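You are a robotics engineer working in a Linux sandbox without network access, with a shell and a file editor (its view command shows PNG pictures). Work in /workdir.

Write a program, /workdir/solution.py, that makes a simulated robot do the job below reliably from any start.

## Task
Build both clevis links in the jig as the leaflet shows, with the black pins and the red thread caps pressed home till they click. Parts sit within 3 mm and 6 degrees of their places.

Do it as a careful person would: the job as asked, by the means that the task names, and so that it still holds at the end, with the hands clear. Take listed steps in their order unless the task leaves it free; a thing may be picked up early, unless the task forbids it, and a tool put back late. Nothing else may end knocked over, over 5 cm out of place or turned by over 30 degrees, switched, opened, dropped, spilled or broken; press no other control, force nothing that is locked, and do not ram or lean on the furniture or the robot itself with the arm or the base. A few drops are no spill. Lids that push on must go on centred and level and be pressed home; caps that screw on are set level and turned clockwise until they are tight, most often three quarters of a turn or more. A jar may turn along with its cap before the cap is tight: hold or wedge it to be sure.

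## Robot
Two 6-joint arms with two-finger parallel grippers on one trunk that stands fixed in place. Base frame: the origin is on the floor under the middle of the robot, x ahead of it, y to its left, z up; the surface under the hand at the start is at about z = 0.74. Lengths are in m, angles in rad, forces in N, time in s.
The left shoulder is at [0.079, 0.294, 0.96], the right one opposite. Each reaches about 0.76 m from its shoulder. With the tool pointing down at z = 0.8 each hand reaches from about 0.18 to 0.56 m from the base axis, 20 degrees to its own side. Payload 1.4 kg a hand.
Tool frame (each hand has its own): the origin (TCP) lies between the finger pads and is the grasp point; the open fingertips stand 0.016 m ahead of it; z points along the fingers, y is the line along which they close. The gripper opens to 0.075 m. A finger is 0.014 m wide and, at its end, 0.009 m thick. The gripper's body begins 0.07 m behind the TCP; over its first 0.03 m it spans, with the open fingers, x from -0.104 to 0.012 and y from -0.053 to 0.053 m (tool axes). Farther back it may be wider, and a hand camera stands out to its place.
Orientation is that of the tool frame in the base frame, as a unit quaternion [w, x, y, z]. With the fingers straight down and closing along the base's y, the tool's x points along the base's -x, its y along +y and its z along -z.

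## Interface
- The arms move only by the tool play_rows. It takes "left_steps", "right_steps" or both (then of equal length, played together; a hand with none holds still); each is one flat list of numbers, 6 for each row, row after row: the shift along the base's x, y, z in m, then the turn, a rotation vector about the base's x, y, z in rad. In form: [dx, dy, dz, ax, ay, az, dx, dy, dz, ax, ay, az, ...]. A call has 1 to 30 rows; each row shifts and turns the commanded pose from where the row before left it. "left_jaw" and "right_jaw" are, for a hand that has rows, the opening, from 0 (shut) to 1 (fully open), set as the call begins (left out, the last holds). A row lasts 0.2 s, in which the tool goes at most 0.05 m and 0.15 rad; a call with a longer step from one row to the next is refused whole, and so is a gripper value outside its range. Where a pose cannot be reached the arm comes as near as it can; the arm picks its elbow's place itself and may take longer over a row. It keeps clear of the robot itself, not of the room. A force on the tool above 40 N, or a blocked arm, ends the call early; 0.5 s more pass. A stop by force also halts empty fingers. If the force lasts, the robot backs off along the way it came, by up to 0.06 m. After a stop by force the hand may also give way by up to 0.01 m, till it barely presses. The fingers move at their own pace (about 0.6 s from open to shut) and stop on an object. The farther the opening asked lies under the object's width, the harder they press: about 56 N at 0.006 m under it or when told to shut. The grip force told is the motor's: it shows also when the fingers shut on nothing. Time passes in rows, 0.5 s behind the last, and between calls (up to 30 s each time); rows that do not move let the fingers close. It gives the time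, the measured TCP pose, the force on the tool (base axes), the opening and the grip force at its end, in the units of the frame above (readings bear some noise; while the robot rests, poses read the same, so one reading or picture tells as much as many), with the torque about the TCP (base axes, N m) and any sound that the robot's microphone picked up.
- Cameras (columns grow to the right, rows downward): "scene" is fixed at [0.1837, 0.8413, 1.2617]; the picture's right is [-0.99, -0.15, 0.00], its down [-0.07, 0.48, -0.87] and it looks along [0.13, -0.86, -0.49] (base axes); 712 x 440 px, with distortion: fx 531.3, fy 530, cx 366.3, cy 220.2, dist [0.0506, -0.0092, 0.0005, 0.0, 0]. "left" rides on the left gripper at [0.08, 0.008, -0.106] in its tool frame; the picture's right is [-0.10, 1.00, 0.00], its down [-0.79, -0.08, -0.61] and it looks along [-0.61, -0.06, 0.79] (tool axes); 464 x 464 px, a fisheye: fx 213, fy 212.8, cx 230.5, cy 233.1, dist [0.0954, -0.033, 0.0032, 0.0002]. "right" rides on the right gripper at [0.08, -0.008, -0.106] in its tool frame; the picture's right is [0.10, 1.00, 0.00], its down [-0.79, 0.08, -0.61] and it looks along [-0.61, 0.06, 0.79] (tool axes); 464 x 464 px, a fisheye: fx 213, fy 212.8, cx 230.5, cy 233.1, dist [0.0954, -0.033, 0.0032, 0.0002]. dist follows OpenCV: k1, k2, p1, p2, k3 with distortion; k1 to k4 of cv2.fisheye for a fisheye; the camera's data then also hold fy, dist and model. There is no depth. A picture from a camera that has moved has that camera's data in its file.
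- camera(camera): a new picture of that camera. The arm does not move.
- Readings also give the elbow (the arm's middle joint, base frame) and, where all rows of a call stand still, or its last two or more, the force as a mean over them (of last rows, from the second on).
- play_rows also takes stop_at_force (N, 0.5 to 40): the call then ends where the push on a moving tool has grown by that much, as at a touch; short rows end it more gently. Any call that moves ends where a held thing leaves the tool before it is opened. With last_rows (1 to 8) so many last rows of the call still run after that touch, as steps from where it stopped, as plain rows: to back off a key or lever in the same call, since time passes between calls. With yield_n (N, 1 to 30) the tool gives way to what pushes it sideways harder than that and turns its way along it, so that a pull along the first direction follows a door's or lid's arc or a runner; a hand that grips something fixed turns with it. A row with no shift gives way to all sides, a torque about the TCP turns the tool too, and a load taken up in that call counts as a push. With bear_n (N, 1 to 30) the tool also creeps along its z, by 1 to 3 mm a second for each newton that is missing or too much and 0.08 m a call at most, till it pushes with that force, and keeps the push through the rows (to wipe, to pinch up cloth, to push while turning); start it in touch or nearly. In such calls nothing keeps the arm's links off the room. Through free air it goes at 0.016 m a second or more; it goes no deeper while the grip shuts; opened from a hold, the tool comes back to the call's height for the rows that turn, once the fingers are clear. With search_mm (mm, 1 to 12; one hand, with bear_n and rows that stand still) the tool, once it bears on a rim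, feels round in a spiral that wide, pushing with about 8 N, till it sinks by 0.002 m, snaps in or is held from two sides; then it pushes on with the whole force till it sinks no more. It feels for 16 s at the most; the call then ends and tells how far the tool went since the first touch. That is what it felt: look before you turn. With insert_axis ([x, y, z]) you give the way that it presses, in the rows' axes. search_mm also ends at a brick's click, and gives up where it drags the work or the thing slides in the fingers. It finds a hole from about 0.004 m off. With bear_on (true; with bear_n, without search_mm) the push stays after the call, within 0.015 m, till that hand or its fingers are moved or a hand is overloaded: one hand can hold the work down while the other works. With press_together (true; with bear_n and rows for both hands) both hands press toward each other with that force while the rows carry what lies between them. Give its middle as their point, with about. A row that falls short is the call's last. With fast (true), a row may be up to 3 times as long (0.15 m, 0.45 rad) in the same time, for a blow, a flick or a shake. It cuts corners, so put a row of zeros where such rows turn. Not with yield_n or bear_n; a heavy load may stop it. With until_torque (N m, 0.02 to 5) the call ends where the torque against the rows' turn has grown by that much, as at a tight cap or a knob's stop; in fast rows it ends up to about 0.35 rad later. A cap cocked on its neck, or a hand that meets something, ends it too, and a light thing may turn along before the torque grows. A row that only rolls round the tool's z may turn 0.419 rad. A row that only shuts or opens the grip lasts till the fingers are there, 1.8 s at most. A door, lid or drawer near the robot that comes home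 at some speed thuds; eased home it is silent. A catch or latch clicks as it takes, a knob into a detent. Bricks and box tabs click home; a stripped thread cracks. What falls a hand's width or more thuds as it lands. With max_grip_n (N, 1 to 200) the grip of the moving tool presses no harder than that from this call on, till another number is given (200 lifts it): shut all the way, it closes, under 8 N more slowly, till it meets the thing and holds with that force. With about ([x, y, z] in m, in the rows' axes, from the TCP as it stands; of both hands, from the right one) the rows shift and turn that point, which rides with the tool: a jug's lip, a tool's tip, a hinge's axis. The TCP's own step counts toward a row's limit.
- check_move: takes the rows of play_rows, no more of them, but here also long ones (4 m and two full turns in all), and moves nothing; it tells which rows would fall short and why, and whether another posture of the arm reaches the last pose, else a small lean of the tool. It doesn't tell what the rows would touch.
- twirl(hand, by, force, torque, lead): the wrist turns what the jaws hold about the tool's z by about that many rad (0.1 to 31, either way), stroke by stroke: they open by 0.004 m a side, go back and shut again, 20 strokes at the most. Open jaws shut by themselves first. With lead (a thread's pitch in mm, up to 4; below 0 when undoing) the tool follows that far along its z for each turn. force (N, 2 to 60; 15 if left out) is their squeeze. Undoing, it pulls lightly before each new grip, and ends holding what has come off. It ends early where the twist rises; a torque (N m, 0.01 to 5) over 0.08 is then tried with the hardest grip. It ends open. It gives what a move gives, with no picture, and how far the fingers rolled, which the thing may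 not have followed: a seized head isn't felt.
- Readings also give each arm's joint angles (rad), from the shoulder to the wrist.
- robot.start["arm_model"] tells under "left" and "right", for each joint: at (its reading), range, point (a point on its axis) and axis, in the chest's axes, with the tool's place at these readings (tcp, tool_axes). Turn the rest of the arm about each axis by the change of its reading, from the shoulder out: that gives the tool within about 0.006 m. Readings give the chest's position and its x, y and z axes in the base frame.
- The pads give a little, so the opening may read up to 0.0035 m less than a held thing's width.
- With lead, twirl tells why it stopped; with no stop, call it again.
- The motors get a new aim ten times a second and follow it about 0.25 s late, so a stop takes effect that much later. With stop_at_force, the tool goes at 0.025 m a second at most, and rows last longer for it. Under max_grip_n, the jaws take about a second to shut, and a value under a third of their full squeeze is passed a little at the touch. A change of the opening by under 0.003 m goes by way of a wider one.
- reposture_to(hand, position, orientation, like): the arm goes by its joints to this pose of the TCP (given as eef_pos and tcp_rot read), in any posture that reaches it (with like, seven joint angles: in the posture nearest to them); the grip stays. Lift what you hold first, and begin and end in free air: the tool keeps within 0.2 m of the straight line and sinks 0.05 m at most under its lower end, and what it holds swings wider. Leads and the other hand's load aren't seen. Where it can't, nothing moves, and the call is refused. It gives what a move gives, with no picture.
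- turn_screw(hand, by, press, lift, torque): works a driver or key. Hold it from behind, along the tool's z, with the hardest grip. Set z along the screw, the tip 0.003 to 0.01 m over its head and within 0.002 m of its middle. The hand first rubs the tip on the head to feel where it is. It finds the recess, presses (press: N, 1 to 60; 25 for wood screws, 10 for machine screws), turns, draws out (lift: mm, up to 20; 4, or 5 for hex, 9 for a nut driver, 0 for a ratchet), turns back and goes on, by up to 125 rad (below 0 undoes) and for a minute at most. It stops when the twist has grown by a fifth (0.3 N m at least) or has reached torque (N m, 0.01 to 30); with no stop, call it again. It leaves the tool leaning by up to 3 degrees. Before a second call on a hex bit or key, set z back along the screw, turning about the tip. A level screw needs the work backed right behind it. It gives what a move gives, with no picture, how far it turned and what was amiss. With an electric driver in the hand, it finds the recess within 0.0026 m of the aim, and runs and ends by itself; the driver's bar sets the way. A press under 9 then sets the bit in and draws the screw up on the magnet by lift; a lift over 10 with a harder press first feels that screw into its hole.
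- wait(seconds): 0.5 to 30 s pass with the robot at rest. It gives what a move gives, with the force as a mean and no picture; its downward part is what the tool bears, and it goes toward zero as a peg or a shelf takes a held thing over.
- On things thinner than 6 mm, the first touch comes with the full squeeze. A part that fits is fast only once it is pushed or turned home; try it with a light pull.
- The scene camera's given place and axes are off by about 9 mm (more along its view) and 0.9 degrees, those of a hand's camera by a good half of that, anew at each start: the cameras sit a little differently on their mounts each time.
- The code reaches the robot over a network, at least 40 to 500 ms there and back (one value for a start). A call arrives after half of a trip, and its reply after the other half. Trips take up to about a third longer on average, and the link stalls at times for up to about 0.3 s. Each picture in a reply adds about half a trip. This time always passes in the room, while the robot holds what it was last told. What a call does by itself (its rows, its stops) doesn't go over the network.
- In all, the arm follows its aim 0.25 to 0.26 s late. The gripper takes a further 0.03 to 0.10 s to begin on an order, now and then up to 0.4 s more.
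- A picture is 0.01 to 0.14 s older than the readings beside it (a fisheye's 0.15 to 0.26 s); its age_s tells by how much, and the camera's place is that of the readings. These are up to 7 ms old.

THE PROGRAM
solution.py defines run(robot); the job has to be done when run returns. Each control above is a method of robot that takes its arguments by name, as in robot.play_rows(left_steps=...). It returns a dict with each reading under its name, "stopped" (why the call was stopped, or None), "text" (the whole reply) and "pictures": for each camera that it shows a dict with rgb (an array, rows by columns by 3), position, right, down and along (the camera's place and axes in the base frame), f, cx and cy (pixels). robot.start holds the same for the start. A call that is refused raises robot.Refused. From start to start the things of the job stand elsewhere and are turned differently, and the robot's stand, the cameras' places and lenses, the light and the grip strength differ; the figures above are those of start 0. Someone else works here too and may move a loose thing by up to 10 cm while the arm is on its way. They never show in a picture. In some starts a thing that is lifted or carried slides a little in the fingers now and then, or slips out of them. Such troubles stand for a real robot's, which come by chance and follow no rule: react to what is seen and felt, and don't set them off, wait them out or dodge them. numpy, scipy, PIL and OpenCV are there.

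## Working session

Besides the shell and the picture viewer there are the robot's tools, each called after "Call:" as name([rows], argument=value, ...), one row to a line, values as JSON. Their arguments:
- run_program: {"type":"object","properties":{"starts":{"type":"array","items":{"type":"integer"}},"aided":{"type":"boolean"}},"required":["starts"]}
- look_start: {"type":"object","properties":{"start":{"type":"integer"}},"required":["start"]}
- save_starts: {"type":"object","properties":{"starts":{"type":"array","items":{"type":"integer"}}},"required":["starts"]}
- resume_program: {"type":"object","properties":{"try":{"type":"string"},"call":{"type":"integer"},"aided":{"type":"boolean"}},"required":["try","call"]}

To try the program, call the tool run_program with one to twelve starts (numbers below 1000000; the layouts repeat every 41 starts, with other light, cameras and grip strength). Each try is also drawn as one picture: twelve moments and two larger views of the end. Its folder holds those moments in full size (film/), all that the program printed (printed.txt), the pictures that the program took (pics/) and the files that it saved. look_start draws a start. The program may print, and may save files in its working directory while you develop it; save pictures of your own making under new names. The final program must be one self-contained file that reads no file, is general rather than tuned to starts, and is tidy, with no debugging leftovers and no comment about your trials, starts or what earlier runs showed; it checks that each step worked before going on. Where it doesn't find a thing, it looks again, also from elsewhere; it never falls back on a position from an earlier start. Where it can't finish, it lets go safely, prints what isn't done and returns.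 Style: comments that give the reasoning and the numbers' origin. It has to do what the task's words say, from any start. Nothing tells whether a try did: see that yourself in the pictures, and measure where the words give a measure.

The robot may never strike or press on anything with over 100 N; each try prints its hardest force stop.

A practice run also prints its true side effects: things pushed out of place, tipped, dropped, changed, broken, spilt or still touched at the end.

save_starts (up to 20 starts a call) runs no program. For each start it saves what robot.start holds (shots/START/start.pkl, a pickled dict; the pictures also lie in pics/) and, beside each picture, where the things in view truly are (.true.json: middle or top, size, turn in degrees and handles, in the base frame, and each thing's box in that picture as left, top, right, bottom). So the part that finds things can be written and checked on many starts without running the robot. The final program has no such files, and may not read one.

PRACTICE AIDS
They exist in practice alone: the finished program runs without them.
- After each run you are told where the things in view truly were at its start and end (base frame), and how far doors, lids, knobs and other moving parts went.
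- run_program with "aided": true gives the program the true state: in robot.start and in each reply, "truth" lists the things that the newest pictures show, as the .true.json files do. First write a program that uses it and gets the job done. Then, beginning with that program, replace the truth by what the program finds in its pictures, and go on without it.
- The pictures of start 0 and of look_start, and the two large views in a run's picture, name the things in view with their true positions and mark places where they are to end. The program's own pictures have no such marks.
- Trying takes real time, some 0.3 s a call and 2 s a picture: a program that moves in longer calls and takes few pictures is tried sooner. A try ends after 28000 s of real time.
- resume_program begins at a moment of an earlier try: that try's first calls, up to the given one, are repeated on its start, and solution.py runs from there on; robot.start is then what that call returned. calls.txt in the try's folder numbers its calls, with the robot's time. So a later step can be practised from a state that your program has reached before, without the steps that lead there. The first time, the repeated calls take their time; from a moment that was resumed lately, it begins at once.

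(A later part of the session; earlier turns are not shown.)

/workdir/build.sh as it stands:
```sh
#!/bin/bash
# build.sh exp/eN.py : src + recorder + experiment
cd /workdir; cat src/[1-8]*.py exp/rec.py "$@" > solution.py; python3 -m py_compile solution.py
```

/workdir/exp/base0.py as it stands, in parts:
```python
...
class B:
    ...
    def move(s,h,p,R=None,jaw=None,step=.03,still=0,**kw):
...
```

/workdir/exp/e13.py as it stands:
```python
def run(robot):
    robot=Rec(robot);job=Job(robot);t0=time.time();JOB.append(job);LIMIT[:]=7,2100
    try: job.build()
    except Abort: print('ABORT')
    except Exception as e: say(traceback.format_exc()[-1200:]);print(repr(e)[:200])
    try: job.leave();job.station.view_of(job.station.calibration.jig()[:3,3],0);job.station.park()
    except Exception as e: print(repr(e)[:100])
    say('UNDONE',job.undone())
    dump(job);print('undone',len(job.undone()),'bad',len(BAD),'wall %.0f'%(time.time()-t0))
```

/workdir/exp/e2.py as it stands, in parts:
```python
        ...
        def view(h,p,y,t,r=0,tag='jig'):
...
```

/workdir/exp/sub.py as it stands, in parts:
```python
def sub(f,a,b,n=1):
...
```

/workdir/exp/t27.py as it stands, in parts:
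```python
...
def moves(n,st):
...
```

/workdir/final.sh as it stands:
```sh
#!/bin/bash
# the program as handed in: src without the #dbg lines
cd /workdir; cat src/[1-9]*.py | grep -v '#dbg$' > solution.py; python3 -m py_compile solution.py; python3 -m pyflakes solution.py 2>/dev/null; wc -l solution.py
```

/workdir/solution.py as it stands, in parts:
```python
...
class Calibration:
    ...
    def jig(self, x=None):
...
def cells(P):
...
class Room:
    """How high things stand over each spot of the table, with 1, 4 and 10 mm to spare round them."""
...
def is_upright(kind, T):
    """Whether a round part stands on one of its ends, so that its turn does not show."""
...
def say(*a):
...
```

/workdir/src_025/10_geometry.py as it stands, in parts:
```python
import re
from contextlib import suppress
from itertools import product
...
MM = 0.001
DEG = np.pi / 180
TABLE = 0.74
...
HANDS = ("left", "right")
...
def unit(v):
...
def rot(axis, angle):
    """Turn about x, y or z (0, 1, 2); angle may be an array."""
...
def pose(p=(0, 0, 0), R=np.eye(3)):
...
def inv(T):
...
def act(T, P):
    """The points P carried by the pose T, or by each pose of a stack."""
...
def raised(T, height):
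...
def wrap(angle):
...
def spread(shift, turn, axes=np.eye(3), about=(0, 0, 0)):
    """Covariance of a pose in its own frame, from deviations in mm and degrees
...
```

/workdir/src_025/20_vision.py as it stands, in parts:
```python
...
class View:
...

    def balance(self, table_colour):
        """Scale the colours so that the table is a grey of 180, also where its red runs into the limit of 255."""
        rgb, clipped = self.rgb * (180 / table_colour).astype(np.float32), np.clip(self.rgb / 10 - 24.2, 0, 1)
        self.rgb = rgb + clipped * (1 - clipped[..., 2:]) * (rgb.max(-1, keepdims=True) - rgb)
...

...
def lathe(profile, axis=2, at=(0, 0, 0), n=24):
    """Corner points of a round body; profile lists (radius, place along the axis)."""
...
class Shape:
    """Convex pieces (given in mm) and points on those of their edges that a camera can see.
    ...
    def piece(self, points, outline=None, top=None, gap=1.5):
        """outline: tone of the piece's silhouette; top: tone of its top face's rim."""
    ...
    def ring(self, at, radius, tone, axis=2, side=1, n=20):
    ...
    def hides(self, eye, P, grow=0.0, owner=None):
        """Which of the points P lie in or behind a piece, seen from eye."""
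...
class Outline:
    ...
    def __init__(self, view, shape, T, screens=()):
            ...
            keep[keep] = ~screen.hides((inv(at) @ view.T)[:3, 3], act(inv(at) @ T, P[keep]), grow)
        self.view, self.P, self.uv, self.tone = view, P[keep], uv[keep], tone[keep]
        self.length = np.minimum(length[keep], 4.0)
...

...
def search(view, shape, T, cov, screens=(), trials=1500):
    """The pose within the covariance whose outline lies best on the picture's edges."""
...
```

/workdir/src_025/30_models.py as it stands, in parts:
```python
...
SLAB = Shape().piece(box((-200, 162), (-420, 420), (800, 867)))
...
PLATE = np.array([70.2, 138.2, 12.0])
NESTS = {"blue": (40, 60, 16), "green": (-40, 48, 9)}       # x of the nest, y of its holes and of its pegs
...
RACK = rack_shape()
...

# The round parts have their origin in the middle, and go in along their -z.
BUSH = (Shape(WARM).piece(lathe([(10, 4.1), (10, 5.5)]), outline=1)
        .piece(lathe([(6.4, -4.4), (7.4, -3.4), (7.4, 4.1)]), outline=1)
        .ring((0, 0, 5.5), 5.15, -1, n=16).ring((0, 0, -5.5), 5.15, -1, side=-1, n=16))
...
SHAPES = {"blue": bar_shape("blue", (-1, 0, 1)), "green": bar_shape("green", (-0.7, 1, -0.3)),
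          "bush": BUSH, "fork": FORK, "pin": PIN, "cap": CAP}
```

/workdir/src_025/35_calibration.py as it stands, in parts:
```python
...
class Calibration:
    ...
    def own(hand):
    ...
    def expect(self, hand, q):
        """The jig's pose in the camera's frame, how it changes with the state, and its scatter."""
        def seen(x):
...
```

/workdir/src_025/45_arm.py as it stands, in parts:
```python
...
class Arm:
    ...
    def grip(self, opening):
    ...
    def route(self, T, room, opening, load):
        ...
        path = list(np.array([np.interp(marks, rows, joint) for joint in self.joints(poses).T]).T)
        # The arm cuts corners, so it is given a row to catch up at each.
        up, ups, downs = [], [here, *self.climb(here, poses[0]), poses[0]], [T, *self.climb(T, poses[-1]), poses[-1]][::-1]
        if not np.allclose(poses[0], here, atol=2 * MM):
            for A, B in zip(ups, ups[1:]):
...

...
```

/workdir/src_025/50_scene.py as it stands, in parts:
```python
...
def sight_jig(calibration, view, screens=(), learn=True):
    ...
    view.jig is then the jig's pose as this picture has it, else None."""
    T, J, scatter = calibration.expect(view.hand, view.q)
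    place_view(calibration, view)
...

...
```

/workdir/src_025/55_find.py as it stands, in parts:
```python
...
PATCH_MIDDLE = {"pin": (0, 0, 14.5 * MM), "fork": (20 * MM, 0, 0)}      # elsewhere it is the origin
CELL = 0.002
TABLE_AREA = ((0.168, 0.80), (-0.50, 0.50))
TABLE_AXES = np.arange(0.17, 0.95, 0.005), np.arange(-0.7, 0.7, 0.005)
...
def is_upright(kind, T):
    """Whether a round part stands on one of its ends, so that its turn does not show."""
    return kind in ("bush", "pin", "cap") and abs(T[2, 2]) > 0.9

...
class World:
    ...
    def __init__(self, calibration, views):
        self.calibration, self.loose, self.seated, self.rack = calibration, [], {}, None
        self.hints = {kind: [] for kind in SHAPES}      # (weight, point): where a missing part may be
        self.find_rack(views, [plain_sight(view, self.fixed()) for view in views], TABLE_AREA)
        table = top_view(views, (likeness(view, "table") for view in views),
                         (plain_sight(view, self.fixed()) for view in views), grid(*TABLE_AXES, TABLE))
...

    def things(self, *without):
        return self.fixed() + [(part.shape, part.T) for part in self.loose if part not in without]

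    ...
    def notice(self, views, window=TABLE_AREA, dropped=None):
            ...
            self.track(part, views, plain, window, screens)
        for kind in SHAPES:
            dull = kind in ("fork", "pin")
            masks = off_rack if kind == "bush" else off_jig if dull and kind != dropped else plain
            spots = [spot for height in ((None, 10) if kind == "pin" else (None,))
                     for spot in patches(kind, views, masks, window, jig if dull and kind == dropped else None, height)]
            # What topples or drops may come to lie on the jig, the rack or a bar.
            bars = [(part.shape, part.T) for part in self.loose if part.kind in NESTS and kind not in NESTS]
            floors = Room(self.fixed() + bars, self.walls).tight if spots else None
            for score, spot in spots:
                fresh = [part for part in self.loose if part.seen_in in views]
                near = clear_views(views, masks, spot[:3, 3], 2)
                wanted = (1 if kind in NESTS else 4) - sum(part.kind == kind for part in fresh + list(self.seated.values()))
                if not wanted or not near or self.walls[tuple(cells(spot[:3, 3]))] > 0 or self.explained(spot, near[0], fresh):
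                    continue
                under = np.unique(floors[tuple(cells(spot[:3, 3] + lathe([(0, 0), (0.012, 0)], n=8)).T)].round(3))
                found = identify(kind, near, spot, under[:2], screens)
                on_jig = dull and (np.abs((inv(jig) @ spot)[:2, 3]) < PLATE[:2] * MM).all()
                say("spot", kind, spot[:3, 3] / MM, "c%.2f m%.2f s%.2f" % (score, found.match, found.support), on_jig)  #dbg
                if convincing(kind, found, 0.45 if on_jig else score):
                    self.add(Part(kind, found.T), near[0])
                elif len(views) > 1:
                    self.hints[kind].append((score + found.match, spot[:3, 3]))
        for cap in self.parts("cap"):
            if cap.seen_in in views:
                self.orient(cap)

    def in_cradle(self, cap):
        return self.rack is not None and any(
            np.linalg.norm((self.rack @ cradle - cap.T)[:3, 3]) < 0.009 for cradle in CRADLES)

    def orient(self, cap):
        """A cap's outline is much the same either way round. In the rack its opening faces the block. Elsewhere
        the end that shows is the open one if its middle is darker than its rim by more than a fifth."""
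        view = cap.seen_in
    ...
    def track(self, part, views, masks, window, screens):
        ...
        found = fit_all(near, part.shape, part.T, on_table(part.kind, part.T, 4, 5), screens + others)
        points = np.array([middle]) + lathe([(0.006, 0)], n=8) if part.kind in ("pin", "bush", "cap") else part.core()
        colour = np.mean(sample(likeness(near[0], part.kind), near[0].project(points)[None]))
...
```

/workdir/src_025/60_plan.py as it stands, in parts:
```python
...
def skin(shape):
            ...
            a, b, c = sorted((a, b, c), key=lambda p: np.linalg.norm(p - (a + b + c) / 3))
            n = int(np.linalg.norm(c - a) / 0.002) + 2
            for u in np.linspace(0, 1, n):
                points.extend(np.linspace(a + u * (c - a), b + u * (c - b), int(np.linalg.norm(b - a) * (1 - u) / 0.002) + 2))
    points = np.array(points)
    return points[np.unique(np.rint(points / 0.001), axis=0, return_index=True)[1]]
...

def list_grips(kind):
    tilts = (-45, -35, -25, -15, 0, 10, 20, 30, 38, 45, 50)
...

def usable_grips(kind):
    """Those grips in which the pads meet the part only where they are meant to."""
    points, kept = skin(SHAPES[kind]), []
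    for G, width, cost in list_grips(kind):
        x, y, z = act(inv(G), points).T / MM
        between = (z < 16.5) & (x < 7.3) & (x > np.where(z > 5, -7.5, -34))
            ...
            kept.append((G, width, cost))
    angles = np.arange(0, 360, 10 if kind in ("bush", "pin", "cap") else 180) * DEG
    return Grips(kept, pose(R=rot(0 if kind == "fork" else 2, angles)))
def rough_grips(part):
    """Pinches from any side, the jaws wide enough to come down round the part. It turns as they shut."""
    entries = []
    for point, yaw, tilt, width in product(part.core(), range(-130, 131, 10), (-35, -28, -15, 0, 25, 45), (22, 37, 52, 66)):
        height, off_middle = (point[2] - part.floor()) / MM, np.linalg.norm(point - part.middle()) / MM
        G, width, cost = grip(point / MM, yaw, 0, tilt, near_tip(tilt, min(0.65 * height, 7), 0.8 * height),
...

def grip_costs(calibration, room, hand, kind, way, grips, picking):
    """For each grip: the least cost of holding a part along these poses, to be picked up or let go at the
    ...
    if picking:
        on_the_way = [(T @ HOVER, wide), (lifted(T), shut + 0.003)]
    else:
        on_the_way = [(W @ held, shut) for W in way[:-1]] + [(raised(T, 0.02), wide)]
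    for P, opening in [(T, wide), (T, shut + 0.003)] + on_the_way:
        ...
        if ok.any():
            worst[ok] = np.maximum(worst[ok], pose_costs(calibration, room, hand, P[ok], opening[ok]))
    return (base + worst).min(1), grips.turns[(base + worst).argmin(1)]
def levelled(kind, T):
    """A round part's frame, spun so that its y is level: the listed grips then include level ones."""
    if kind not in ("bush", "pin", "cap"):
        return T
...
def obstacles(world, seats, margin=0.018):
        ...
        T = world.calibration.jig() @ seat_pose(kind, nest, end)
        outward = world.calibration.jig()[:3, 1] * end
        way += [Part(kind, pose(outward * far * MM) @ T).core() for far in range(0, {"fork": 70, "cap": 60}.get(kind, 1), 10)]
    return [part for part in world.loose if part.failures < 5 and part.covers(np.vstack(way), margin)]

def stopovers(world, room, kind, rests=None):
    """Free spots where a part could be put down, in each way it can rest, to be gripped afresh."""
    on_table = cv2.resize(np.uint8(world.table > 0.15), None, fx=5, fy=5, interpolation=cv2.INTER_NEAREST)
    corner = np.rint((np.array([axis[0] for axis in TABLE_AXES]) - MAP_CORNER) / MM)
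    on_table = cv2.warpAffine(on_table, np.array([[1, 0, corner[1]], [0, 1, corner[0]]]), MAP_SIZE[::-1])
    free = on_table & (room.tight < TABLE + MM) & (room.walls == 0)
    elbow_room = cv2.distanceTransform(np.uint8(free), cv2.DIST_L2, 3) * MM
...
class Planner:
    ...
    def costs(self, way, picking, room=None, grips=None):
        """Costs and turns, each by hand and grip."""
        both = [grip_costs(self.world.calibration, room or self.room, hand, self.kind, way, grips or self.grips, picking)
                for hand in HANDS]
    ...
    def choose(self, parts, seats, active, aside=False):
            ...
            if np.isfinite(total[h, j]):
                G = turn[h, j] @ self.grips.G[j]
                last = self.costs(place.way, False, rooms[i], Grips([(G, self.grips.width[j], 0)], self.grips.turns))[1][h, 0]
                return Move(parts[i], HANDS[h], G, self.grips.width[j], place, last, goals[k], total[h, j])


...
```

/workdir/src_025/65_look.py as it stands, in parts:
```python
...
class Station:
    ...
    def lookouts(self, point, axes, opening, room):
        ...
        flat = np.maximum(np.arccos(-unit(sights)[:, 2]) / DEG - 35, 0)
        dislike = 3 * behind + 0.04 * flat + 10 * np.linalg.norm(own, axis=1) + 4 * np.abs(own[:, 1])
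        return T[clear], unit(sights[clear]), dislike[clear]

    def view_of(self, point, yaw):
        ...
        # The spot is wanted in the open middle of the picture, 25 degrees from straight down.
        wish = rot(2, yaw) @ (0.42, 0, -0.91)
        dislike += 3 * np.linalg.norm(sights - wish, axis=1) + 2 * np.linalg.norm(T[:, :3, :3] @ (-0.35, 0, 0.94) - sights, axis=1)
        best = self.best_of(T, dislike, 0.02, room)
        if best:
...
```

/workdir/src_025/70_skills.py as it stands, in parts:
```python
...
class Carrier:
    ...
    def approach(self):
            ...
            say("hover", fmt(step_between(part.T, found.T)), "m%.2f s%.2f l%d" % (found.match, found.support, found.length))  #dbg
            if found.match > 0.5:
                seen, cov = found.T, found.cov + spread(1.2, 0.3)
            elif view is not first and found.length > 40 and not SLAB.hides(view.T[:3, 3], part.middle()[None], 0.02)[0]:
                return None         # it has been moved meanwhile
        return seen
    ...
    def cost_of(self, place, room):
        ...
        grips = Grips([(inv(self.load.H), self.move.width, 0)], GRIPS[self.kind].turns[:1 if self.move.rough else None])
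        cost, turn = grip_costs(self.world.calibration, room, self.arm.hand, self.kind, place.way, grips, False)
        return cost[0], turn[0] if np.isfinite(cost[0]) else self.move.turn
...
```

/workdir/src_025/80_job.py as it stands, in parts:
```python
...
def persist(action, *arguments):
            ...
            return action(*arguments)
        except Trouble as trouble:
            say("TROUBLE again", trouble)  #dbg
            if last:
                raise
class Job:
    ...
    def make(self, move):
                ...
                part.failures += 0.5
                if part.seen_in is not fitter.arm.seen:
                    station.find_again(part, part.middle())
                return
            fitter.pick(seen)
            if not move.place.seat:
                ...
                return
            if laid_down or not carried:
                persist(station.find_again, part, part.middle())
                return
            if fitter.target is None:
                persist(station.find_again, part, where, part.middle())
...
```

```bash
cd /workdir; cat exp/sub.py; grep -n "grip_costs" -r src exp | cut -c1-170; python3 - <<'E'
exec(open('/workdir/exp/sub.py').read())
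sub('src/55_find.py','''        self.hints = {kind: [] for kind in SHAPES}      # (weight, point): where a missing part may be
''','''        self.hints = {kind: [] for kind in SHAPES}      # (weight, point): where a missing part may be
        self.misses = []                                # (point, camera's place): where a part did not show from
''')
sub('src/55_find.py','''    def things(self, *without):
''','''    def glaring(self, point, eyes):
        """For cameras at these places: whether a part at this point has failed to show from within 25 degrees
        of there. Seen against the light, a bush's flange shines white."""
        sights = np.reshape([spot - eye for spot, eye in self.misses if np.linalg.norm(spot - point) < 0.03], (-1, 3))
        return (unit(point - eyes) @ unit(sights).T > np.cos(25 * DEG)).any(-1)

    def things(self, *without):
''')
sub('src/60_plan.py','''def grip_costs(calibration, room, hand, kind, way, grips, picking):''','''def grip_costs(world, room, hand, kind, way, grips, picking):''')
sub('src/60_plan.py','''        on_the_way = [(T @ HOVER, wide), (lifted(T), shut + 0.003)]
''','''        on_the_way = [(T @ HOVER, wide), (lifted(T), shut + 0.003)]
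        base += 2.5 * world.glaring(way[-1][:3, 3], act(T @ HOVER, [EYE])[..., 0, :])
''')
sub('src/60_plan.py','''pose_costs(calibration, room, hand, P[ok], opening[ok]))''','''pose_costs(world.calibration, room, hand, P[ok], opening[ok]))''')
sub('src/60_plan.py','''        both = [grip_costs(self.world.calibration, room or self.room, hand, self.kind, way, grips or self.grips, picking)''','''        both = [grip_costs(self.world, room or self.room, hand, self.kind, way, grips or self.grips, picking)''')
sub('src/70_skills.py','''grip_costs(self.world.calibration, room,''','''grip_costs(self.world, room,''')
sub('src/65_look.py','''        dislike = 3 * behind + 0.04 * flat + 10 * np.linalg.norm(own, axis=1) + 4 * np.abs(own[:, 1])
''','''        dislike = (3 * behind + 5 * self.world.glaring(point, point - sights) + 0.04 * flat
                   + 10 * np.linalg.norm(own, axis=1) + 4 * np.abs(own[:, 1]))
''')
sub('src/80_job.py','''                if part.seen_in is not fitter.arm.seen:
                    station.find_again(part, part.middle())
''','''                if part.seen_in is not fitter.arm.seen:
                    station.world.misses.append((part.middle(), fitter.arm.seen.T[:3, 3]))
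                    station.find_again(part, part.middle())
''')
E
```

```text
def sub(f,a,b,n=1):
    f='/workdir/'+f;s=open(f).read();assert s.count(a)>=1,(f,a)
    if n==1: assert s.count(a)==1,(f,a,s.count(a))
    open(f,'w').write(s.replace(a,b))
src/60_plan.py:145:def grip_costs(calibration, room, hand, kind, way, grips, picking):
src/60_plan.py:254:        both = [grip_costs(self.world.calibration, room or self.room, hand, self.kind, way, grips or self.grips, picking)
src/70_skills.py:137:        cost, turn = grip_costs(self.world.calibration, room, self.arm.hand, self.kind, place.way, grips, False)
exp/t43.py:14:        cc=([grip_costs(C,room,h,p.kind,[levelled(p.kind,p.T)],g,True) for h in HANDS]);tot=np.array([x[0] for x in cc])+g.cost;h,j=np.unravel_index(tot.arg
exp/t65.py:8:        cc=([grip_costs(W.calibration,room,h,p.kind,[T],g,True) for h in HANDS]);tot=np.array([x[0] for x in cc])+g.cost;out=[];seen=set()
```

```bash
cd /workdir; python3 - <<'E'
exec(open('/workdir/exp/sub.py').read())
sub('src/80_job.py','''            if laid_down or not carried:
                persist(''','''            if laid_down or not carried:
                if is_upright(part.kind, part.T):       # it may be gripped from any side, so try another
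                    station.world.misses.append((part.middle(), act(part.T @ move.G @ HOVER, EYE)))
                persist(''')
E
sed -i 's/grip_costs(W.calibration,/grip_costs(W,/' exp/t65.py
./final.sh; python3 -c "import pyflakes" ; python3 -c "import pycodestyle"; awk 'length>120{print FILENAME": "FNR": "length": "$0}' solution.py | cut -c1-200; cat exp/mock.py | head -60
```

```text
2564 solution.py
solution.py: 430: 122:         points = np.vstack([corners, ((corners[:, None] + corners) / 2).reshape(-1, 3)]) if len(corners) < 20 else corners
solution.py: 546: 139: CAP = Shape((1, -1, 0)).piece(lathe([(8.23, -10.85), (8.23, 9.45), (6.85, 10.85)]), outline=1).ring((0, 0, -10.85), 5.9, -1, side=-1, n=14)
solution.py: 883: 123:             return self.to_robot(np.array([q for A, B in zip(poses, poses[1:]) for q in self.straight(A, B, 0.006)])).min()
solution.py: 893: 122:         options = pose(np.multiply.outer(np.arange(12) * 0.01, ways).reshape(-1, 3)) @ raised(T, max(0, height - T[2, 3]))
solution.py: 928: 123:         up, ups, downs = [], [here, *self.climb(here, poses[0]), poses[0]], [T, *self.climb(T, poses[-1]), poses[-1]][::-1]
solution.py: 1310: 121:             turns = [raised(spot, TABLE - spot[2, 3]) @ turn for turn in (np.eye(4), pose((0.052, 0, 0), rot(2, np.pi)))]
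solution.py: 1380: 124:                 wanted = (1 if kind in NESTS else 4) - sum(part.kind == kind for part in fresh + list(self.seated.values()))
solution.py: 1381: 127:                 if not wanted or not near or self.walls[tuple(cells(spot[:3, 3]))] > 0 or self.explained(spot, near[0], fresh):
solution.py: 1454: 126:                 points.extend(np.linspace(a + u * (c - a), b + u * (c - b), int(np.linalg.norm(b - a) * (1 - u) / 0.002) + 2))
solution.py: 1490: 130:                 yield grip((x, 0, 0), 0, roll, tilt, near_tip(tilt, 3.4 - abs(roll) / 6, 0), 17.5, 0.3 * (x != 0) + abs(roll) / 8)
solution.py: 1492: 121:                 yield grip((end * eye, 0, 0), yaw, roll, tilt, near_tip(tilt, 3.4 - abs(roll) / 5, 0) + (shift, 0), 25.2,
solution.py: 1508: 121:                     yield grip((0, 0, 4.8), 0, 0, tilt, near_tip(tilt, 4.2, 9) if -45 < tilt <= 20 else (0, 11.8), 20, 0)
solution.py: 1511: 126:                     yield grip((0, 0, -3), 0, 0, tilt, near_tip(np.clip(wrap((tilt + 180) * DEG) / DEG, -45, 45), 3), 14.8, 1)
solution.py: 1540: 124:     for point, yaw, tilt, width in product(part.core(), range(-130, 131, 10), (-35, -28, -15, 0, 25, 45), (22, 37, 52, 66)):
solution.py: 1651: 126:         way += [Part(kind, pose(outward * far * MM) @ T).core() for far in range(0, {"fork": 70, "cap": 60}.get(kind, 1), 10)]
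solution.py: 1721: 121:         """A move that takes a part which lies badly to a free spot, level and in a rough grip; None if there is none."""
solution.py: 1724: 122:         take = self.costs([part.T], True, self.room, grips)[0] + grips.cost + np.where(np.min(shutting, 0) > 0, 0, np.inf)
solution.py: 1730: 123:             moves.append(Move(part, HANDS[h], grips.G[j], grips.width[j], place, np.eye(4), goal, total[h, j], rough=True))
solution.py: 1778: 126:                 last = self.costs(place.way, False, rooms[i], Grips([(G, self.grips.width[j], 0)], self.grips.turns))[1][h, 0]
solution.py: 1792: 123: SEARCH_POINTS = np.array([(x, y, TABLE) for y in (-0.38, -0.22, -0.07, 0.07, 0.22, 0.38) for x in (0.15, 0.3, 0.46, 0.62)])
solution.py: 1884: 131:         dislike += 3 * np.linalg.norm(sights - wish, axis=1) + 2 * np.linalg.norm(T[:, :3, :3] @ (-0.35, 0, 0.94) - sights, axis=1)
solution.py: 1911: 123:         if not self.search(part.kind, [(point, 0)] + [(spot, 0) for spot in way] + under_slab + [(point, 1), (point, -1)]):
solution.py: 2012: 121:             elif view is not first and found.length > 40 and not SLAB.hides(view.T[:3, 3], part.middle()[None], 0.02)[0]:
solution.py: 2388: 127:         if home or far is not None and self.kind not in CLICKING and far < (MOUTH["bush"] / 2 if self.kind == "bush" else 2.2):
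exec(open('/workdir/dev.py').read());exec(open('/workdir/exp/fake.py').read());exec(open('/workdir/exp/rec.py').read().split('REC=')[0])
st=int(sys.argv[1]);P=float(sys.argv[2]);rng=np.random.default_rng(st);CNT={}
def say(*a):
    CNT[a[0].split()[0]]=CNT.get(a[0].split()[0],0)+1
    if len(sys.argv)>3 and a[0] in('MOVE','PUSH','TROUBLE','NO MOVE','STUCK','TROUBLE again'): print(*a)
class F(Fake):
    def play_rows(s,**k):
        d=super().play_rows(**k);f=job.fitter
        for h in HANDS:
            if k.get(h+'_jaw')==0 and f and sys._getframe(3).f_code.co_name=='pick': s.w[h]=d[h+'_gripper_width']=f.move.width-.001
        if sys._getframe(3).f_code.co_name=='press' and rng.random()<.5-4*P: d['heard']='snap'
        if rng.random()<P: d['stopped']='mock'
        return d
r=F(st);job=Job(r);W=pickle.load(open(f'/workdir/exp/world_{st}.pkl','rb')) if os.path.exists(f'/workdir/exp/world_{st}.pkl') else pickle.load(open('/workdir/exp/worlds.pkl','rb'))[st];W.hints={k:[] for k in SHAPES};S=job.station;S.world=W;S.calibration.__dict__.update(W.calibration.__dict__);W.calibration=S.calibration
W.loose=[Part(p.kind,p.T) for p in W.loose];TRUE=list(W.loose)
S.look_round=lambda:S.park()
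def fit(view,shape,T,cov,screens=(),trials=0): return Fit(T,cov,.9 if rng.random()>10*P else .1,300,.8)
def notice(views,window=None,dropped=None):
    for p in TRUE:
        if p not in W.loose and p not in W.seated.values() and not(job.fitter.load and job.fitter.part is p): W.loose.append(p)
    for p in W.loose: p.seen_in=views[0]
W.notice=notice
t0=time.time();job.build();job.leave();print(st,'undone',job.undone(),'sim %.0f cpu %.0f'%(r.t,time.time()-t0),CNT)Traceback (most recent call last):
  File "<string>", line 1, in <module>
    import pyflakes
ModuleNotFoundError: No module named 'pyflakes'
Traceback (most recent call last):
  File "<string>", line 1, in <module>
    import pycodestyle
ModuleNotFoundError: No module named 'pycodestyle'
```

```bash
cd /workdir; python3 - <<'E'
exec(open('/workdir/exp/sub.py').read())
sub('src/10_geometry.py','''import re
''','''"""Builds both clevis links in the jig, in the leaflet's order: bars, bushes, forks, lock pins, thread caps.

The arms' readings are off by several millimetres and degrees, and the fits are finer than that. So the program
goes by the hand cameras, into whose pictures it fits solid models of the jig and the parts:

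1. Each hand looks over the table. The jig, seen from many postures, calibrates the arms, and the loose parts
   are found by their colours and outlines.
2. For each part a planner picks the hand and the grip, with a put-down in between if no one grip serves.
3. Before it is gripped, the part is looked at twice more, since it may have been moved.
4. Over the seat, the held part and the seat are measured in the same picture, so the arm's errors cancel.
5. The part is let in softly and pushed home. Pins and caps count as home when they have clicked, the others
   when a picture shows them there. A part that is lost or stuck goes back to step 2.

Poses are 4 x 4 matrices in the base frame, in metres, unless a comment says otherwise.
"""

import re
''')
sub('src/20_vision.py','''        points = np.vstack([corners, ((corners[:, None] + corners) / 2).reshape(-1, 3)]) if len(corners) < 20 else corners
''','''        points = ((corners[:, None] + corners) / 2).reshape(-1, 3) if len(corners) < 20 else corners
''')
sub('src/30_models.py','''CAP = Shape((1, -1, 0)).piece(lathe([(8.23, -10.85), (8.23, 9.45), (6.85, 10.85)]), outline=1).ring((0, 0, -10.85), 5.9, -1, side=-1, n=14)
''','''CAP = (Shape((1, -1, 0)).piece(lathe([(8.23, -10.85), (8.23, 9.45), (6.85, 10.85)]), outline=1)
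       .ring((0, 0, -10.85), 5.9, -1, side=-1, n=14))
''')
sub('src/45_arm.py','''            return self.to_robot(np.array([q for A, B in zip(poses, poses[1:]) for q in self.straight(A, B, 0.006)])).min()
''','''            path = [q for A, B in zip(poses, poses[1:]) for q in self.straight(A, B, 0.006)]
            return self.to_robot(np.array(path)).min()
''')
sub('src/45_arm.py','''        options = pose(np.multiply.outer(np.arange(12) * 0.01, ways).reshape(-1, 3)) @ raised(T, max(0, height - T[2, 3]))
''','''        shifts = np.multiply.outer(np.arange(12) * 0.01, ways).reshape(-1, 3)
        options = pose(shifts) @ raised(T, max(0, height - T[2, 3]))
''')
sub('src/45_arm.py','''        # The arm cuts corners, so it is given a row to catch up at each.
        up, ups, downs = [], [here, *self.climb(here, poses[0]), poses[0]], [T, *self.climb(T, poses[-1]), poses[-1]][::-1]
''','''        ups = [here, *self.climb(here, poses[0]), poses[0]]
        downs = [T, *self.climb(T, poses[-1]), poses[-1]][::-1]
        # The arm cuts corners, so it is given a row to catch up at each.
        up = []
''')
sub('src/55_find.py','''            turns = [raised(spot, TABLE - spot[2, 3]) @ turn for turn in (np.eye(4), pose((0.052, 0, 0), rot(2, np.pi)))]
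            fits = [fit_all(near, RACK, T, spread((6, 6, 0.4), (0.3, 0.3, 3))) for T in turns if near]
''','''            turns = raised(spot, TABLE - spot[2, 3]) @ np.array([np.eye(4), pose((0.052, 0, 0), rot(2, np.pi))])
            fits = [fit_all(near, RACK, T, spread((6, 6, 0.4), (0.3, 0.3, 3))) for T in turns if near]
''')
s=open('src/55_find.py').read()
a=s.index('''        for kind in SHAPES:
            dull =''');b=s.index('''    def in_cradle''')
s=s[:a]+'''        for kind in SHAPES:
            on_jig_too = kind == dropped or kind not in DULL
            masks = off_rack if kind == "bush" else plain if on_jig_too else off_jig
            self.discover(kind, views, masks, window, screens, jig if kind in DULL and on_jig_too else None)
        for cap in self.parts("cap"):
            if cap.seen_in in views:
                self.orient(cap)

    def discover(self, kind, views, masks, window, screens, jig):
        """Note the parts of one kind that these pictures show anew."""
        # A pin's head is 35 mm high if it stands, and 10 mm if it lies.
        spots = [spot for height in ((None, 10) if kind == "pin" else (None,))
                 for spot in patches(kind, views, masks, window, jig, height)]
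        # What topples or drops may come to lie on the jig, the rack or a bar.
        bars = [(part.shape, part.T) for part in self.loose if part.kind in NESTS and kind not in NESTS]
        floors = Room(self.fixed() + bars, self.walls).tight if spots else None
        for score, spot in spots:
            point, fresh = spot[:3, 3], [part for part in self.loose if part.seen_in in views]
            if sum(part.kind == kind for part in [*fresh, *self.seated.values()]) == (1 if kind in NESTS else 4):
                return
            near = clear_views(views, masks, point, 2)
            if not near or self.walls[tuple(cells(point))] > 0 or self.explained(spot, near[0], fresh):
                continue
            under = np.unique(floors[tuple(cells(point + lathe([(0, 0), (0.012, 0)], n=8)).T)].round(3))
            found = identify(kind, near, spot, under[:2], screens)
            on_jig = kind in DULL and (np.abs(act(inv(self.calibration.jig()), point)[:2]) < PLATE[:2] * MM).all()
            say("spot", kind, spot[:3, 3] / MM, "c%.2f m%.2f s%.2f" % (score, found.match, found.support), on_jig)  #dbg
            if convincing(kind, found, 0.45 if on_jig else score):
                self.add(Part(kind, found.T), near[0])
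            elif len(views) > 1:
                self.hints[kind].append((score + found.match, point))

'''+s[b:]
open('src/55_find.py','w').write(s)
sub('src/55_find.py','''CELL = 0.002
''','''DULL = ("fork", "pin")      # the kinds that have no colour of their own
CELL = 0.002
''')
sub('src/60_plan.py','''            n = int(np.linalg.norm(c - a) / 0.002) + 2
            for u in np.linspace(0, 1, n):
                points.extend(np.linspace(a + u * (c - a), b + u * (c - b), int(np.linalg.norm(b - a) * (1 - u) / 0.002) + 2))
''','''            for u in np.linspace(0, 1, int(np.linalg.norm(c - a) / 0.002) + 2):
                count = int(np.linalg.norm(b - a) * (1 - u) / 0.002) + 2
                points.extend(np.linspace(a + u * (c - a), b + u * (c - b), count))
''')
s=open('src/60_plan.py').read()
a=s.index('def list_grips');b=s.index('def usable_grips')
s=s[:a]+'''TILTS = (-45, -35, -25, -15, 0, 10, 20, 30, 38, 45, 50)


def bar_grips(kind):
    """Across the bar's shank, or across one of its eyes."""
    eye = NESTS[kind][1]
    # Leaning sideways, the pads hold a flat bar by its edges only.
    for tilt, roll in product(TILTS, (0, -7, 7, -13, 13)):
        for x in (0, -eye / 2, eye / 2):
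            pad = near_tip(tilt, 3.4 - abs(roll) / 6, 0)
            yield grip((x, 0, 0), 0, roll, tilt, pad, 17.5, 0.3 * (x != 0) + abs(roll) / 8)
        for yaw, end, shift in product((-35, -25, 25, 35), (1, -1), (0, 3)):
            pad = near_tip(tilt, 3.4 - abs(roll) / 5, 0) + (shift, 0)
            yield grip((end * eye, 0, 0), yaw, roll, tilt, pad, 25.2, 1.5 + abs(roll) / 8 + shift / 10)


def fork_grips():
    """By the sides of its back or its ears, by its two ends, by its flats, or by its stud."""
    for tilt, yaw in product(TILTS, (0, 180)):
        yield grip((21, 0, 2), yaw, 0, tilt, near_tip(tilt, 7, 9), 24.5, 0)
        yield grip((3, 0, 2), yaw, 0, tilt, near_tip(tilt, 7, 9), 24.5, 1.5)
        yield grip((22.65, 0, 0), yaw + 90, 0, tilt, near_tip(tilt, 7, 10.5), 69.8, 1)
        yield grip((21, 0, 0), yaw, 90, tilt, near_tip(tilt, 5, 10.5), 23.8, 0)
        for roll, x in product(range(-80, 91, 10), (45, 49, 54)):
            depth = 3.3 if 25 < abs(roll) < 45 else 5       # rolled, the lower finger nears the table
            yield grip((x, 0, 0), yaw, roll, tilt, near_tip(tilt, depth, 10.5), 11.5, 0.8 + (x - 45) / 40)


def round_grips(kind):
    """Across a bush's flange or body, a pin's head or shank, or a cap, at any tilt to its axis; a cap also endwise."""
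    tilts = (10, 20, 30, 38, 44, 50, 55, 60, 68, 78, 90, 105, 120, 135, 150, 165)
    for tilt in (0, *(side * tilt for tilt in tilts for side in (1, -1)), 180):
        if kind == "bush":
            # The nearer the fingertips it is held, the deeper it can be led into the bar.
            yield grip((0, 0, 4.8), 0, 0, tilt, near_tip(tilt, 4.2, 9) if -45 < tilt <= 20 else (0, 11.8), 20, 0)
            if -45 < tilt < 0:
                yield grip((0, 0, 4.8), 0, 0, tilt, near_tip(tilt, 2.7), 20, 1.5)
            from_below = np.clip(wrap((tilt + 180) * DEG) / DEG, -45, 45)
            yield grip((0, 0, -3), 0, 0, tilt, near_tip(from_below, 3), 14.8, 1)
        elif kind == "pin":
            yield grip((0, 0, 16.5 if abs(tilt) <= 60 else 14.5), 0, 0, tilt, (0, 11.5), 17.4, 0)
            for z in (-3, -13):
                yield grip((0, 0, z), 0, 0, tilt, (0, 12.5), 9.8, 2)
        else:
            for z, pad in product((0, 4, 7), (11.8, 13, 14.3, 15.6)):
                yield grip((0, 0, z), 0, 0, tilt, (0, pad), 16.5, abs(z - 3) / 30 + (pad - 11.8) / 3)
    if kind == "cap":
        for roll, tilt in product((90, -90), (0, 20, 40)):
            yield grip((0, 0, 0), 0, roll, tilt, near_tip(tilt, 4.5), 21.7, 0.5)


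'''+s[b:]
open('src/60_plan.py','w').write(s)
sub('src/60_plan.py','''    for G, width, cost in list_grips(kind):
''','''    for G, width, cost in bar_grips(kind) if kind in NESTS else round_grips(kind) if kind in ROUND else fork_grips():
''')
sub('src/60_plan.py','''10 if kind in ("bush", "pin", "cap") else 180''','''10 if kind in ROUND else 180''')
sub('src/60_plan.py','''    if kind not in ("bush", "pin", "cap"):''','''    if kind not in ROUND:''')
sub('src/55_find.py','''    return kind in ("bush", "pin", "cap") and''','''    return kind in ROUND and''')
sub('src/55_find.py','''if part.kind in ("pin", "bush", "cap") else''','''if part.kind in ROUND else''')
sub('src/30_models.py','''# The round parts have their origin in the middle, and go in along their -z.
''','''# The round parts have their origin in the middle, and go in along their -z.
ROUND = ("bush", "pin", "cap")
''')
sub('src/60_plan.py','''    entries = []
    for point, yaw, tilt, width in product(part.core(), range(-130, 131, 10), (-35, -28, -15, 0, 25, 45), (22, 37, 52, 66)):
''','''    entries, tilts, widths = [], (-35, -28, -15, 0, 25, 45), (22, 37, 52, 66)
    for point, yaw, tilt, width in product(part.core(), range(-130, 131, 10), tilts, widths):
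''')
sub('src/60_plan.py','''        outward = world.calibration.jig()[:3, 1] * end
        way += [Part(kind, pose(outward * far * MM) @ T).core() for far in range(0, {"fork": 70, "cap": 60}.get(kind, 1), 10)]
''','''        outward, length = world.calibration.jig()[:3, 1] * end, {"fork": 70, "cap": 60}.get(kind, 1)
        way += [Part(kind, pose(outward * far * MM) @ T).core() for far in range(0, length, 10)]
''')
sub('src/60_plan.py','''        """A move that takes a part which lies badly to a free spot, level and in a rough grip; None if there is none."""''','''        """A move that takes a part which lies badly to a free spot in a rough grip; None if there is none."""''')
sub('src/60_plan.py','''        take = self.costs([part.T], True, self.room, grips)[0] + grips.cost + np.where(np.min(shutting, 0) > 0, 0, np.inf)
        take += min(part.failures, 3) * CHANCE.random(take.shape) / 2
''','''        take = self.costs([part.T], True, self.room, grips)[0] + grips.cost
        take += np.where(np.min(shutting, 0) > 0, 0, np.inf) + min(part.failures, 3) * CHANCE.random(take.shape) / 2
''')
sub('src/60_plan.py','''            moves.append(Move(part, HANDS[h], grips.G[j], grips.width[j], place, np.eye(4), goal, total[h, j], rough=True))
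''','''            moves.append(Move(part, HANDS[h], grips.G[j], grips.width[j], place, np.eye(4), goal, total[h, j],
                              rough=True))
''')
sub('src/60_plan.py','''                G = turn[h, j] @ self.grips.G[j]
                last = self.costs(place.way, False, rooms[i], Grips([(G, self.grips.width[j], 0)], self.grips.turns))[1][h, 0]
                return Move(parts[i], HANDS[h], G, self.grips.width[j], place, last, goals[k], total[h, j])
''','''                G, width = turn[h, j] @ self.grips.G[j], self.grips.width[j]
                _, turns = self.costs(place.way, False, rooms[i], Grips([(G, width, 0)], self.grips.turns))
                return Move(parts[i], HANDS[h], G, width, place, turns[h, 0], goals[k], total[h, j])
''')
sub('src/65_look.py','''SEARCH_POINTS = np.array([(x, y, TABLE) for y in (-0.38, -0.22, -0.07, 0.07, 0.22, 0.38) for x in (0.15, 0.3, 0.46, 0.62)])
''','''SEARCH_POINTS = np.array([(x, y, TABLE) for y in (-0.38, -0.22, -0.07, 0.07, 0.22, 0.38)
                          for x in (0.15, 0.3, 0.46, 0.62)])
''')
sub('src/65_look.py','''        wish = rot(2, yaw) @ (0.42, 0, -0.91)
        dislike += 3 * np.linalg.norm(sights - wish, axis=1) + 2 * np.linalg.norm(T[:, :3, :3] @ (-0.35, 0, 0.94) - sights, axis=1)
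''','''        wish, open_middle = rot(2, yaw) @ (0.42, 0, -0.91), T[:, :3, :3] @ (-0.35, 0, 0.94)
        dislike += 3 * np.linalg.norm(sights - wish, axis=1) + 2 * np.linalg.norm(sights - open_middle, axis=1)
''')
sub('src/65_look.py','''        if not self.search(part.kind, [(point, 0)] + [(spot, 0) for spot in way] + under_slab + [(point, 1), (point, -1)]):
''','''        spots = [(spot, 0) for spot in (point, *way)] + under_slab + [(point, 1), (point, -1)]
        if not self.search(part.kind, spots):
''')
sub('src/70_skills.py','''            if found.match > 0.5:
                seen, cov = found.T, found.cov + spread(1.2, 0.3)
            elif view is not first and found.length > 40 and not SLAB.hides(view.T[:3, 3], part.middle()[None], 0.02)[0]:
''','''            should_show = found.length > 40 and not SLAB.hides(view.T[:3, 3], part.middle()[None], 0.02)[0]
            if found.match > 0.5:
                seen, cov = found.T, found.cov + spread(1.2, 0.3)
            elif should_show and view is not first:
''')
sub('src/75_fit.py','''        if home or far is not None and self.kind not in CLICKING and far < (MOUTH["bush"] / 2 if self.kind == "bush" else 2.2):
''','''        limit = MOUTH["bush"] / 2 if self.kind == "bush" else 2.2
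        if home or far is not None and self.kind not in CLICKING and far < limit:
''')
E
cat > exp/lint.py <<'E'
import ast,builtins,sys,re,collections
src=open('/workdir/solution.py').read();tree=ast.parse(src)
import symtable
top=symtable.symtable(src,'s','exec');glob={s.get_name() for s in top.get_symbols() if s.is_assigned() or s.is_imported() or s.is_namespace()}
used=set()
def walk(t,path):
    for s in t.get_symbols():
        if s.is_referenced() and (s.is_global() or t is top):
            used.add(s.get_name())
            if s.get_name() not in glob and not hasattr(builtins,s.get_name()): print('UNDEFINED',path,s.get_name())
    if t.get_type()=='function':
        def frees(t): return {n for c in t.get_children() for n in (set(c.get_frees()) if c.get_type()=='function' else set())|frees(c)}
        for s in t.get_symbols():
            if s.is_local() and not s.is_referenced() and s.get_name() not in frees(t)|{'_','self','.0'}: print('unused',path,s.get_name())
    for c in t.get_children(): walk(c,path+'.'+c.get_name())
walk(top,'')
print('unused globals',glob-used)
loads={n.attr for n in ast.walk(tree) if isinstance(n,ast.Attribute) and isinstance(n.ctx,ast.Load)}
print('unused attrs',{n.attr for n in ast.walk(tree) if isinstance(n,ast.Attribute) and isinstance(n.ctx,ast.Store)}-loads)
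print('unused methods',{f.name for c in ast.walk(tree) if isinstance(c,ast.ClassDef) for f in c.body if isinstance(f,ast.FunctionDef)}-loads)
for i,l in enumerate(src.split('\n')):
    if len(l)>120 or l!=l.rstrip() or re.search(r'\b(say|keep|fmt|ypr|open)\(',l): print(i+1,len(l),l[:100])
E
./final.sh; python3 exp/lint.py
```

```text
2608 solution.py
unused .box ys
unused .box zs
unused .lathe a
unused .lathe grow
unused .Shape.line rest
unused .gap_to_robot opening
unused .Arm.follow shake
unused .Arm.line step
unused .Arm.route marks
unused .sight_jig T
unused .sight_slab points
unused .around reach
unused .patch_kernel x
unused .patches seen
unused .World.find_rack near
unused .World.parts kind
unused .World.beside parts
unused .World.things without
unused .World.notice.genexpr things
unused .World.discover window
unused .World.discover jig
unused .seat_place T
unused .obstacles margin
unused .obstacles way
unused .obstacles T
unused .obstacles outward
unused .Planner.costs way
unused .Planner.costs picking
unused .Planner.costs room
unused .Planner.costs grips
unused .Planner.onward room
unused .Planner.hindrances now
unused .Planner.hindrances spots
unused .Planner.choose active
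unused .Planner.choose extra
unused .Planner.choose steep
unused .Station.__init__ robot
unused .Station.best_of dislike
unused .Station.best_of opening
unused .Station.best_of room
unused .Station.search_table yaw
unused .Fitter.sight.screens jig
unused .Fitter.inspect free
unused .Fitter.inspect others
unused .persist trouble
unused .Job.undone seated
unused globals {'_', 'run', 'usable_grips'}
unused attrs {'view'}
unused methods set()
```

```bash
cd /workdir; cat > exp/lint.py <<'E'
import ast,builtins,sys,re
src=open('/workdir/solution.py').read();tree=ast.parse(src)
names=lambda t,c:{n.id for n in ast.walk(t) if isinstance(n,ast.Name) and isinstance(n.ctx,c)}
glob=set()
for n in tree.body:
    if isinstance(n,(ast.FunctionDef,ast.ClassDef)): glob.add(n.name)
    elif isinstance(n,(ast.Import,ast.ImportFrom)): glob|={a.asname or a.name for a in n.names}
    elif isinstance(n,ast.Assign):
        for t in n.targets: glob|={m.id for m in ast.walk(t) if isinstance(m,ast.Name) and isinstance(m.ctx,ast.Store)}
def check(f,outer):
    own=names(f,ast.Store)|{a.arg for g in ast.walk(f) if isinstance(g,ast.arguments) for a in g.args+g.kwonlyargs+[x for x in(g.vararg,g.kwarg) if x]}|{g.name for g in ast.walk(f) if isinstance(g,(ast.FunctionDef,ast.ExceptHandler)) and g is not f and g.name}
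    un=own-names(f,ast.Load)-{'_','self'};ud=names(f,ast.Load)-own-glob-set(dir(builtins))
    if un or ud: print(f.name,'unused',un,'UNDEFINED',ud)
    if own&glob: print(f.name,'shadows',own&glob)
for n in tree.body:
    if isinstance(n,ast.FunctionDef): check(n,0)
    if isinstance(n,ast.ClassDef):
        for f in n.body:
            if isinstance(f,ast.FunctionDef): check(f,0)
print('unused globals',glob-names(tree,ast.Load))
loads={n.attr for n in ast.walk(tree) if isinstance(n,ast.Attribute) and isinstance(n.ctx,ast.Load)}
print('unused attrs',{n.attr for n in ast.walk(tree) if isinstance(n,ast.Attribute) and isinstance(n.ctx,ast.Store)}-loads)
print('unused methods',{f.name for c in ast.walk(tree) if isinstance(c,ast.ClassDef) for f in c.body if isinstance(f,ast.FunctionDef)}-loads)
for i,l in enumerate(src.split('\n')):
    if len(l)>120 or l!=l.rstrip() or re.search(r'\b(say|keep|fmt|ypr|open)\(',l): print(i+1,len(l),l[:100])
E
python3 exp/lint.py
```

```text
balance shadows {'table_colour'}
sight_jig unused {'T'} UNDEFINED set()
stopovers shadows {'on_table'}
persist unused {'trouble'} UNDEFINED set()
unused globals {'run'}
unused attrs {'view'}
unused methods set()
```

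```bash
cd /workdir; python3 - <<'E'
exec(open('/workdir/exp/sub.py').read())
sub('src/20_vision.py','''    def balance(self, table_colour):''','''    def balance(self, table):''')
sub('src/20_vision.py','''(180 / table_colour)''','''(180 / table)''')
sub('src/20_vision.py','''        self.view, self.P, self.uv, self.tone = view, P[keep], uv[keep], tone[keep]''','''        self.P, self.uv, self.tone = P[keep], uv[keep], tone[keep]''')
sub('src/50_scene.py','''    T, J, scatter = calibration.expect(view.hand, view.q)''','''    _, J, scatter = calibration.expect(view.hand, view.q)''')
sub('src/60_plan.py','''    on_table = cv2.resize(np.uint8(world.table''','''    table = cv2.resize(np.uint8(world.table''')
sub('src/60_plan.py','''    on_table = cv2.warpAffine(on_table,''','''    table = cv2.warpAffine(table,''')
sub('src/60_plan.py','''    free = on_table & (''','''    free = table & (''')
sub('src/80_job.py','''        except Trouble as trouble:
            say("TROUBLE again", trouble)  #dbg
''','''        except Trouble:
            say("TROUBLE again", __import__("sys").exc_info()[1])  #dbg
''')
E
./final.sh; python3 exp/lint.py; export OMP_NUM_THREADS=1
python3 - <<'E'
import glob,numpy as np,time
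def loadsrc(d):
    g={}
    for f in sorted(glob.glob(d+'/[1-8]*.py')): exec(compile(open(f).read(),f,'exec'),g)
    return g
t=time.time();A=loadsrc('/workdir/src_025');print(time.time()-t);B=loadsrc('/workdir/src')
for k in A['GRIPS']:
    a,b=A['GRIPS'][k],B['GRIPS'][k]
    f=lambda g:sorted(map(tuple,np.c_[g.G.reshape(-1,16),g.width,g.cost].round(9)))
    print(k,len(a.G),len(b.G),f(a)==f(b))
E
./build.sh exp/e13.py; timeout 500 python3 exp/mock.py 14 0.01 | cut -c1-600
```

```text
2608 solution.py
unused globals {'run'}
unused attrs set()
unused methods set()
1.9545812606811523
blue 563 563 True
green 558 558 True
bush 57 57 True
fork 796 796 True
pin 69 69 True
cap 414 414 TrueTraceback (most recent call last):
  File "/workdir/exp/mock.py", line 23, in <module>
    t0=time.time();job.build();job.leave();print(st,'undone',job.undone(),'sim %.0f cpu %.0f'%(r.t,time.time()-t0),CNT)
                   ~~~~~~~~~^^
  File "/workdir/src/80_job.py", line 150, in build
    self.fill(kind)
    ~~~~~~~~~^^^^^^
  File "/workdir/src/80_job.py", line 129, in fill
    move = self.plan(kind, seats)
  File "/workdir/src/80_job.py", line 114, in plan
    move = aside(world.fallen_on(parts) + in_the_way) or planner.choose(parts, seats, active)
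                                                         ~~~~~~~~~~~~~~^^^^^^^^^^^^^^^^^^^^^^
  File "/workdir/src/60_plan.py", line 311, in choose
    takes = [self.costs([part.T], True, room) for part, room in zip(parts, rooms)]
             ~~~~~~~~~~^^^^^^^^^^^^^^^^^^^^^^
  File "/workdir/src/60_plan.py", line 265, in costs
    both = [grip_costs(self.world, room or self.room, hand, self.kind, way, grips or self.grips, picking)
            ~~~~~~~~~~^^^^^^^^^^^^^^^^^^^^^^^^^^^^^^^^^^^^^^^^^^^^^^^^^^^^^^^^^^^^^^^^^^^^^^^^^^^^^^^^^^^
  File "/workdir/src/60_plan.py", line 166, in grip_costs
    base += 2.5 * world.glaring(way[-1][:3, 3], act(T @ HOVER, [EYE])[..., 0, :])
                  ~~~~~~~~~~~~~^^^^^^^^^^^^^^^^^^^^^^^^^^^^^^^^^^^^^^^^^^^^^^^^^^
  File "/workdir/src/55_find.py", line 252, in glaring
    sights = np.reshape([spot - eye for spot, eye in self.misses if np.linalg.norm(spot - point) < 0.03], (-1, 3))
                                                     ^^^^^^^^^^^
AttributeError: 'World' object has no attribute 'misses'
```

```bash
cd /workdir; export OMP_NUM_THREADS=1; sed -i 's/W.hints={k:\[\] for k in SHAPES};/W.hints={k:[] for k in SHAPES};W.misses=[];/' exp/mock.py; (timeout 500 python3 exp/mock.py 14 0.01 | cut -c1-600) & cat exp/t40.py; timeout 500 python3 exp/t40.py 25 92 58 | cut -c1-250; grep -h found runs/025_start92/log.txt runs/025_start58/log.txt | head -2; wait
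```

```text
# rebuild the world from a run's survey pictures and compare with the truth; saves worlds for the planner
exec(open('/workdir/dev.py').read())
np.set_printoptions(precision=0)
for st in sys.argv[2:]:
    R=Run(int(sys.argv[1]),int(st));first=R.L['snap'][0]['call'];V=[R.view(c) for c in sorted(R.pics) if c<=first]
    C=Calibration();ok=calibrate(C,V);W=World(C,V);W.notice(V)
    print(st,ok,len(W.loose),[(p.kind,p.T[:3,3]*1000,int(np.arccos(p.T[2,2])/DEG)) for p in W.loose if p.kind=='pin' and p.T[2,2]<.9])
    for p in W.loose: p.seen_in=None;p.shape=None
    pickle.dump(W,open(f'/workdir/exp/world_{st}.pkl','wb'))
92 True 18 []
58 True 18 []
  30   41 found ['blue', 'green', 'bush', 'bush', 'bush', 'bush', 'fork', 'fork', 'fork', 'fork', 'pin', 'pin', 'pin', 'pin', 'cap', 'cap', 'cap', 'cap']
  30   40 found ['blue', 'green', 'bush', 'bush', 'bush', 'bush', 'fork', 'fork', 'fork', 'fork', 'pin', 'pin', 'pin', 'pin', 'cap', 'cap', 'cap', 'cap']
14 undone [] sim 1241 cpu 99 {'MOVE': 33, 'lookout': 33, 'first': 33, 'hover': 66, 'settle': 65, 'width': 25, 'held': 79, 'jig': 68, 'line_up': 19, 'advance': 37, 'press': 20, 'SEATED': 14, 'HOME': 18, 'SLID?': 10, 'REPLAN': 5, 'search': 13, 'base': 60, 'GAUGE': 14, 'REGRIP': 4, 'TROUBLE': 12, 'PUSH': 5, 'felt': 5}
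```

```bash
cd /workdir; ./build.sh exp/e13.py; cp -r src src_026
```

```text
(no output)
```

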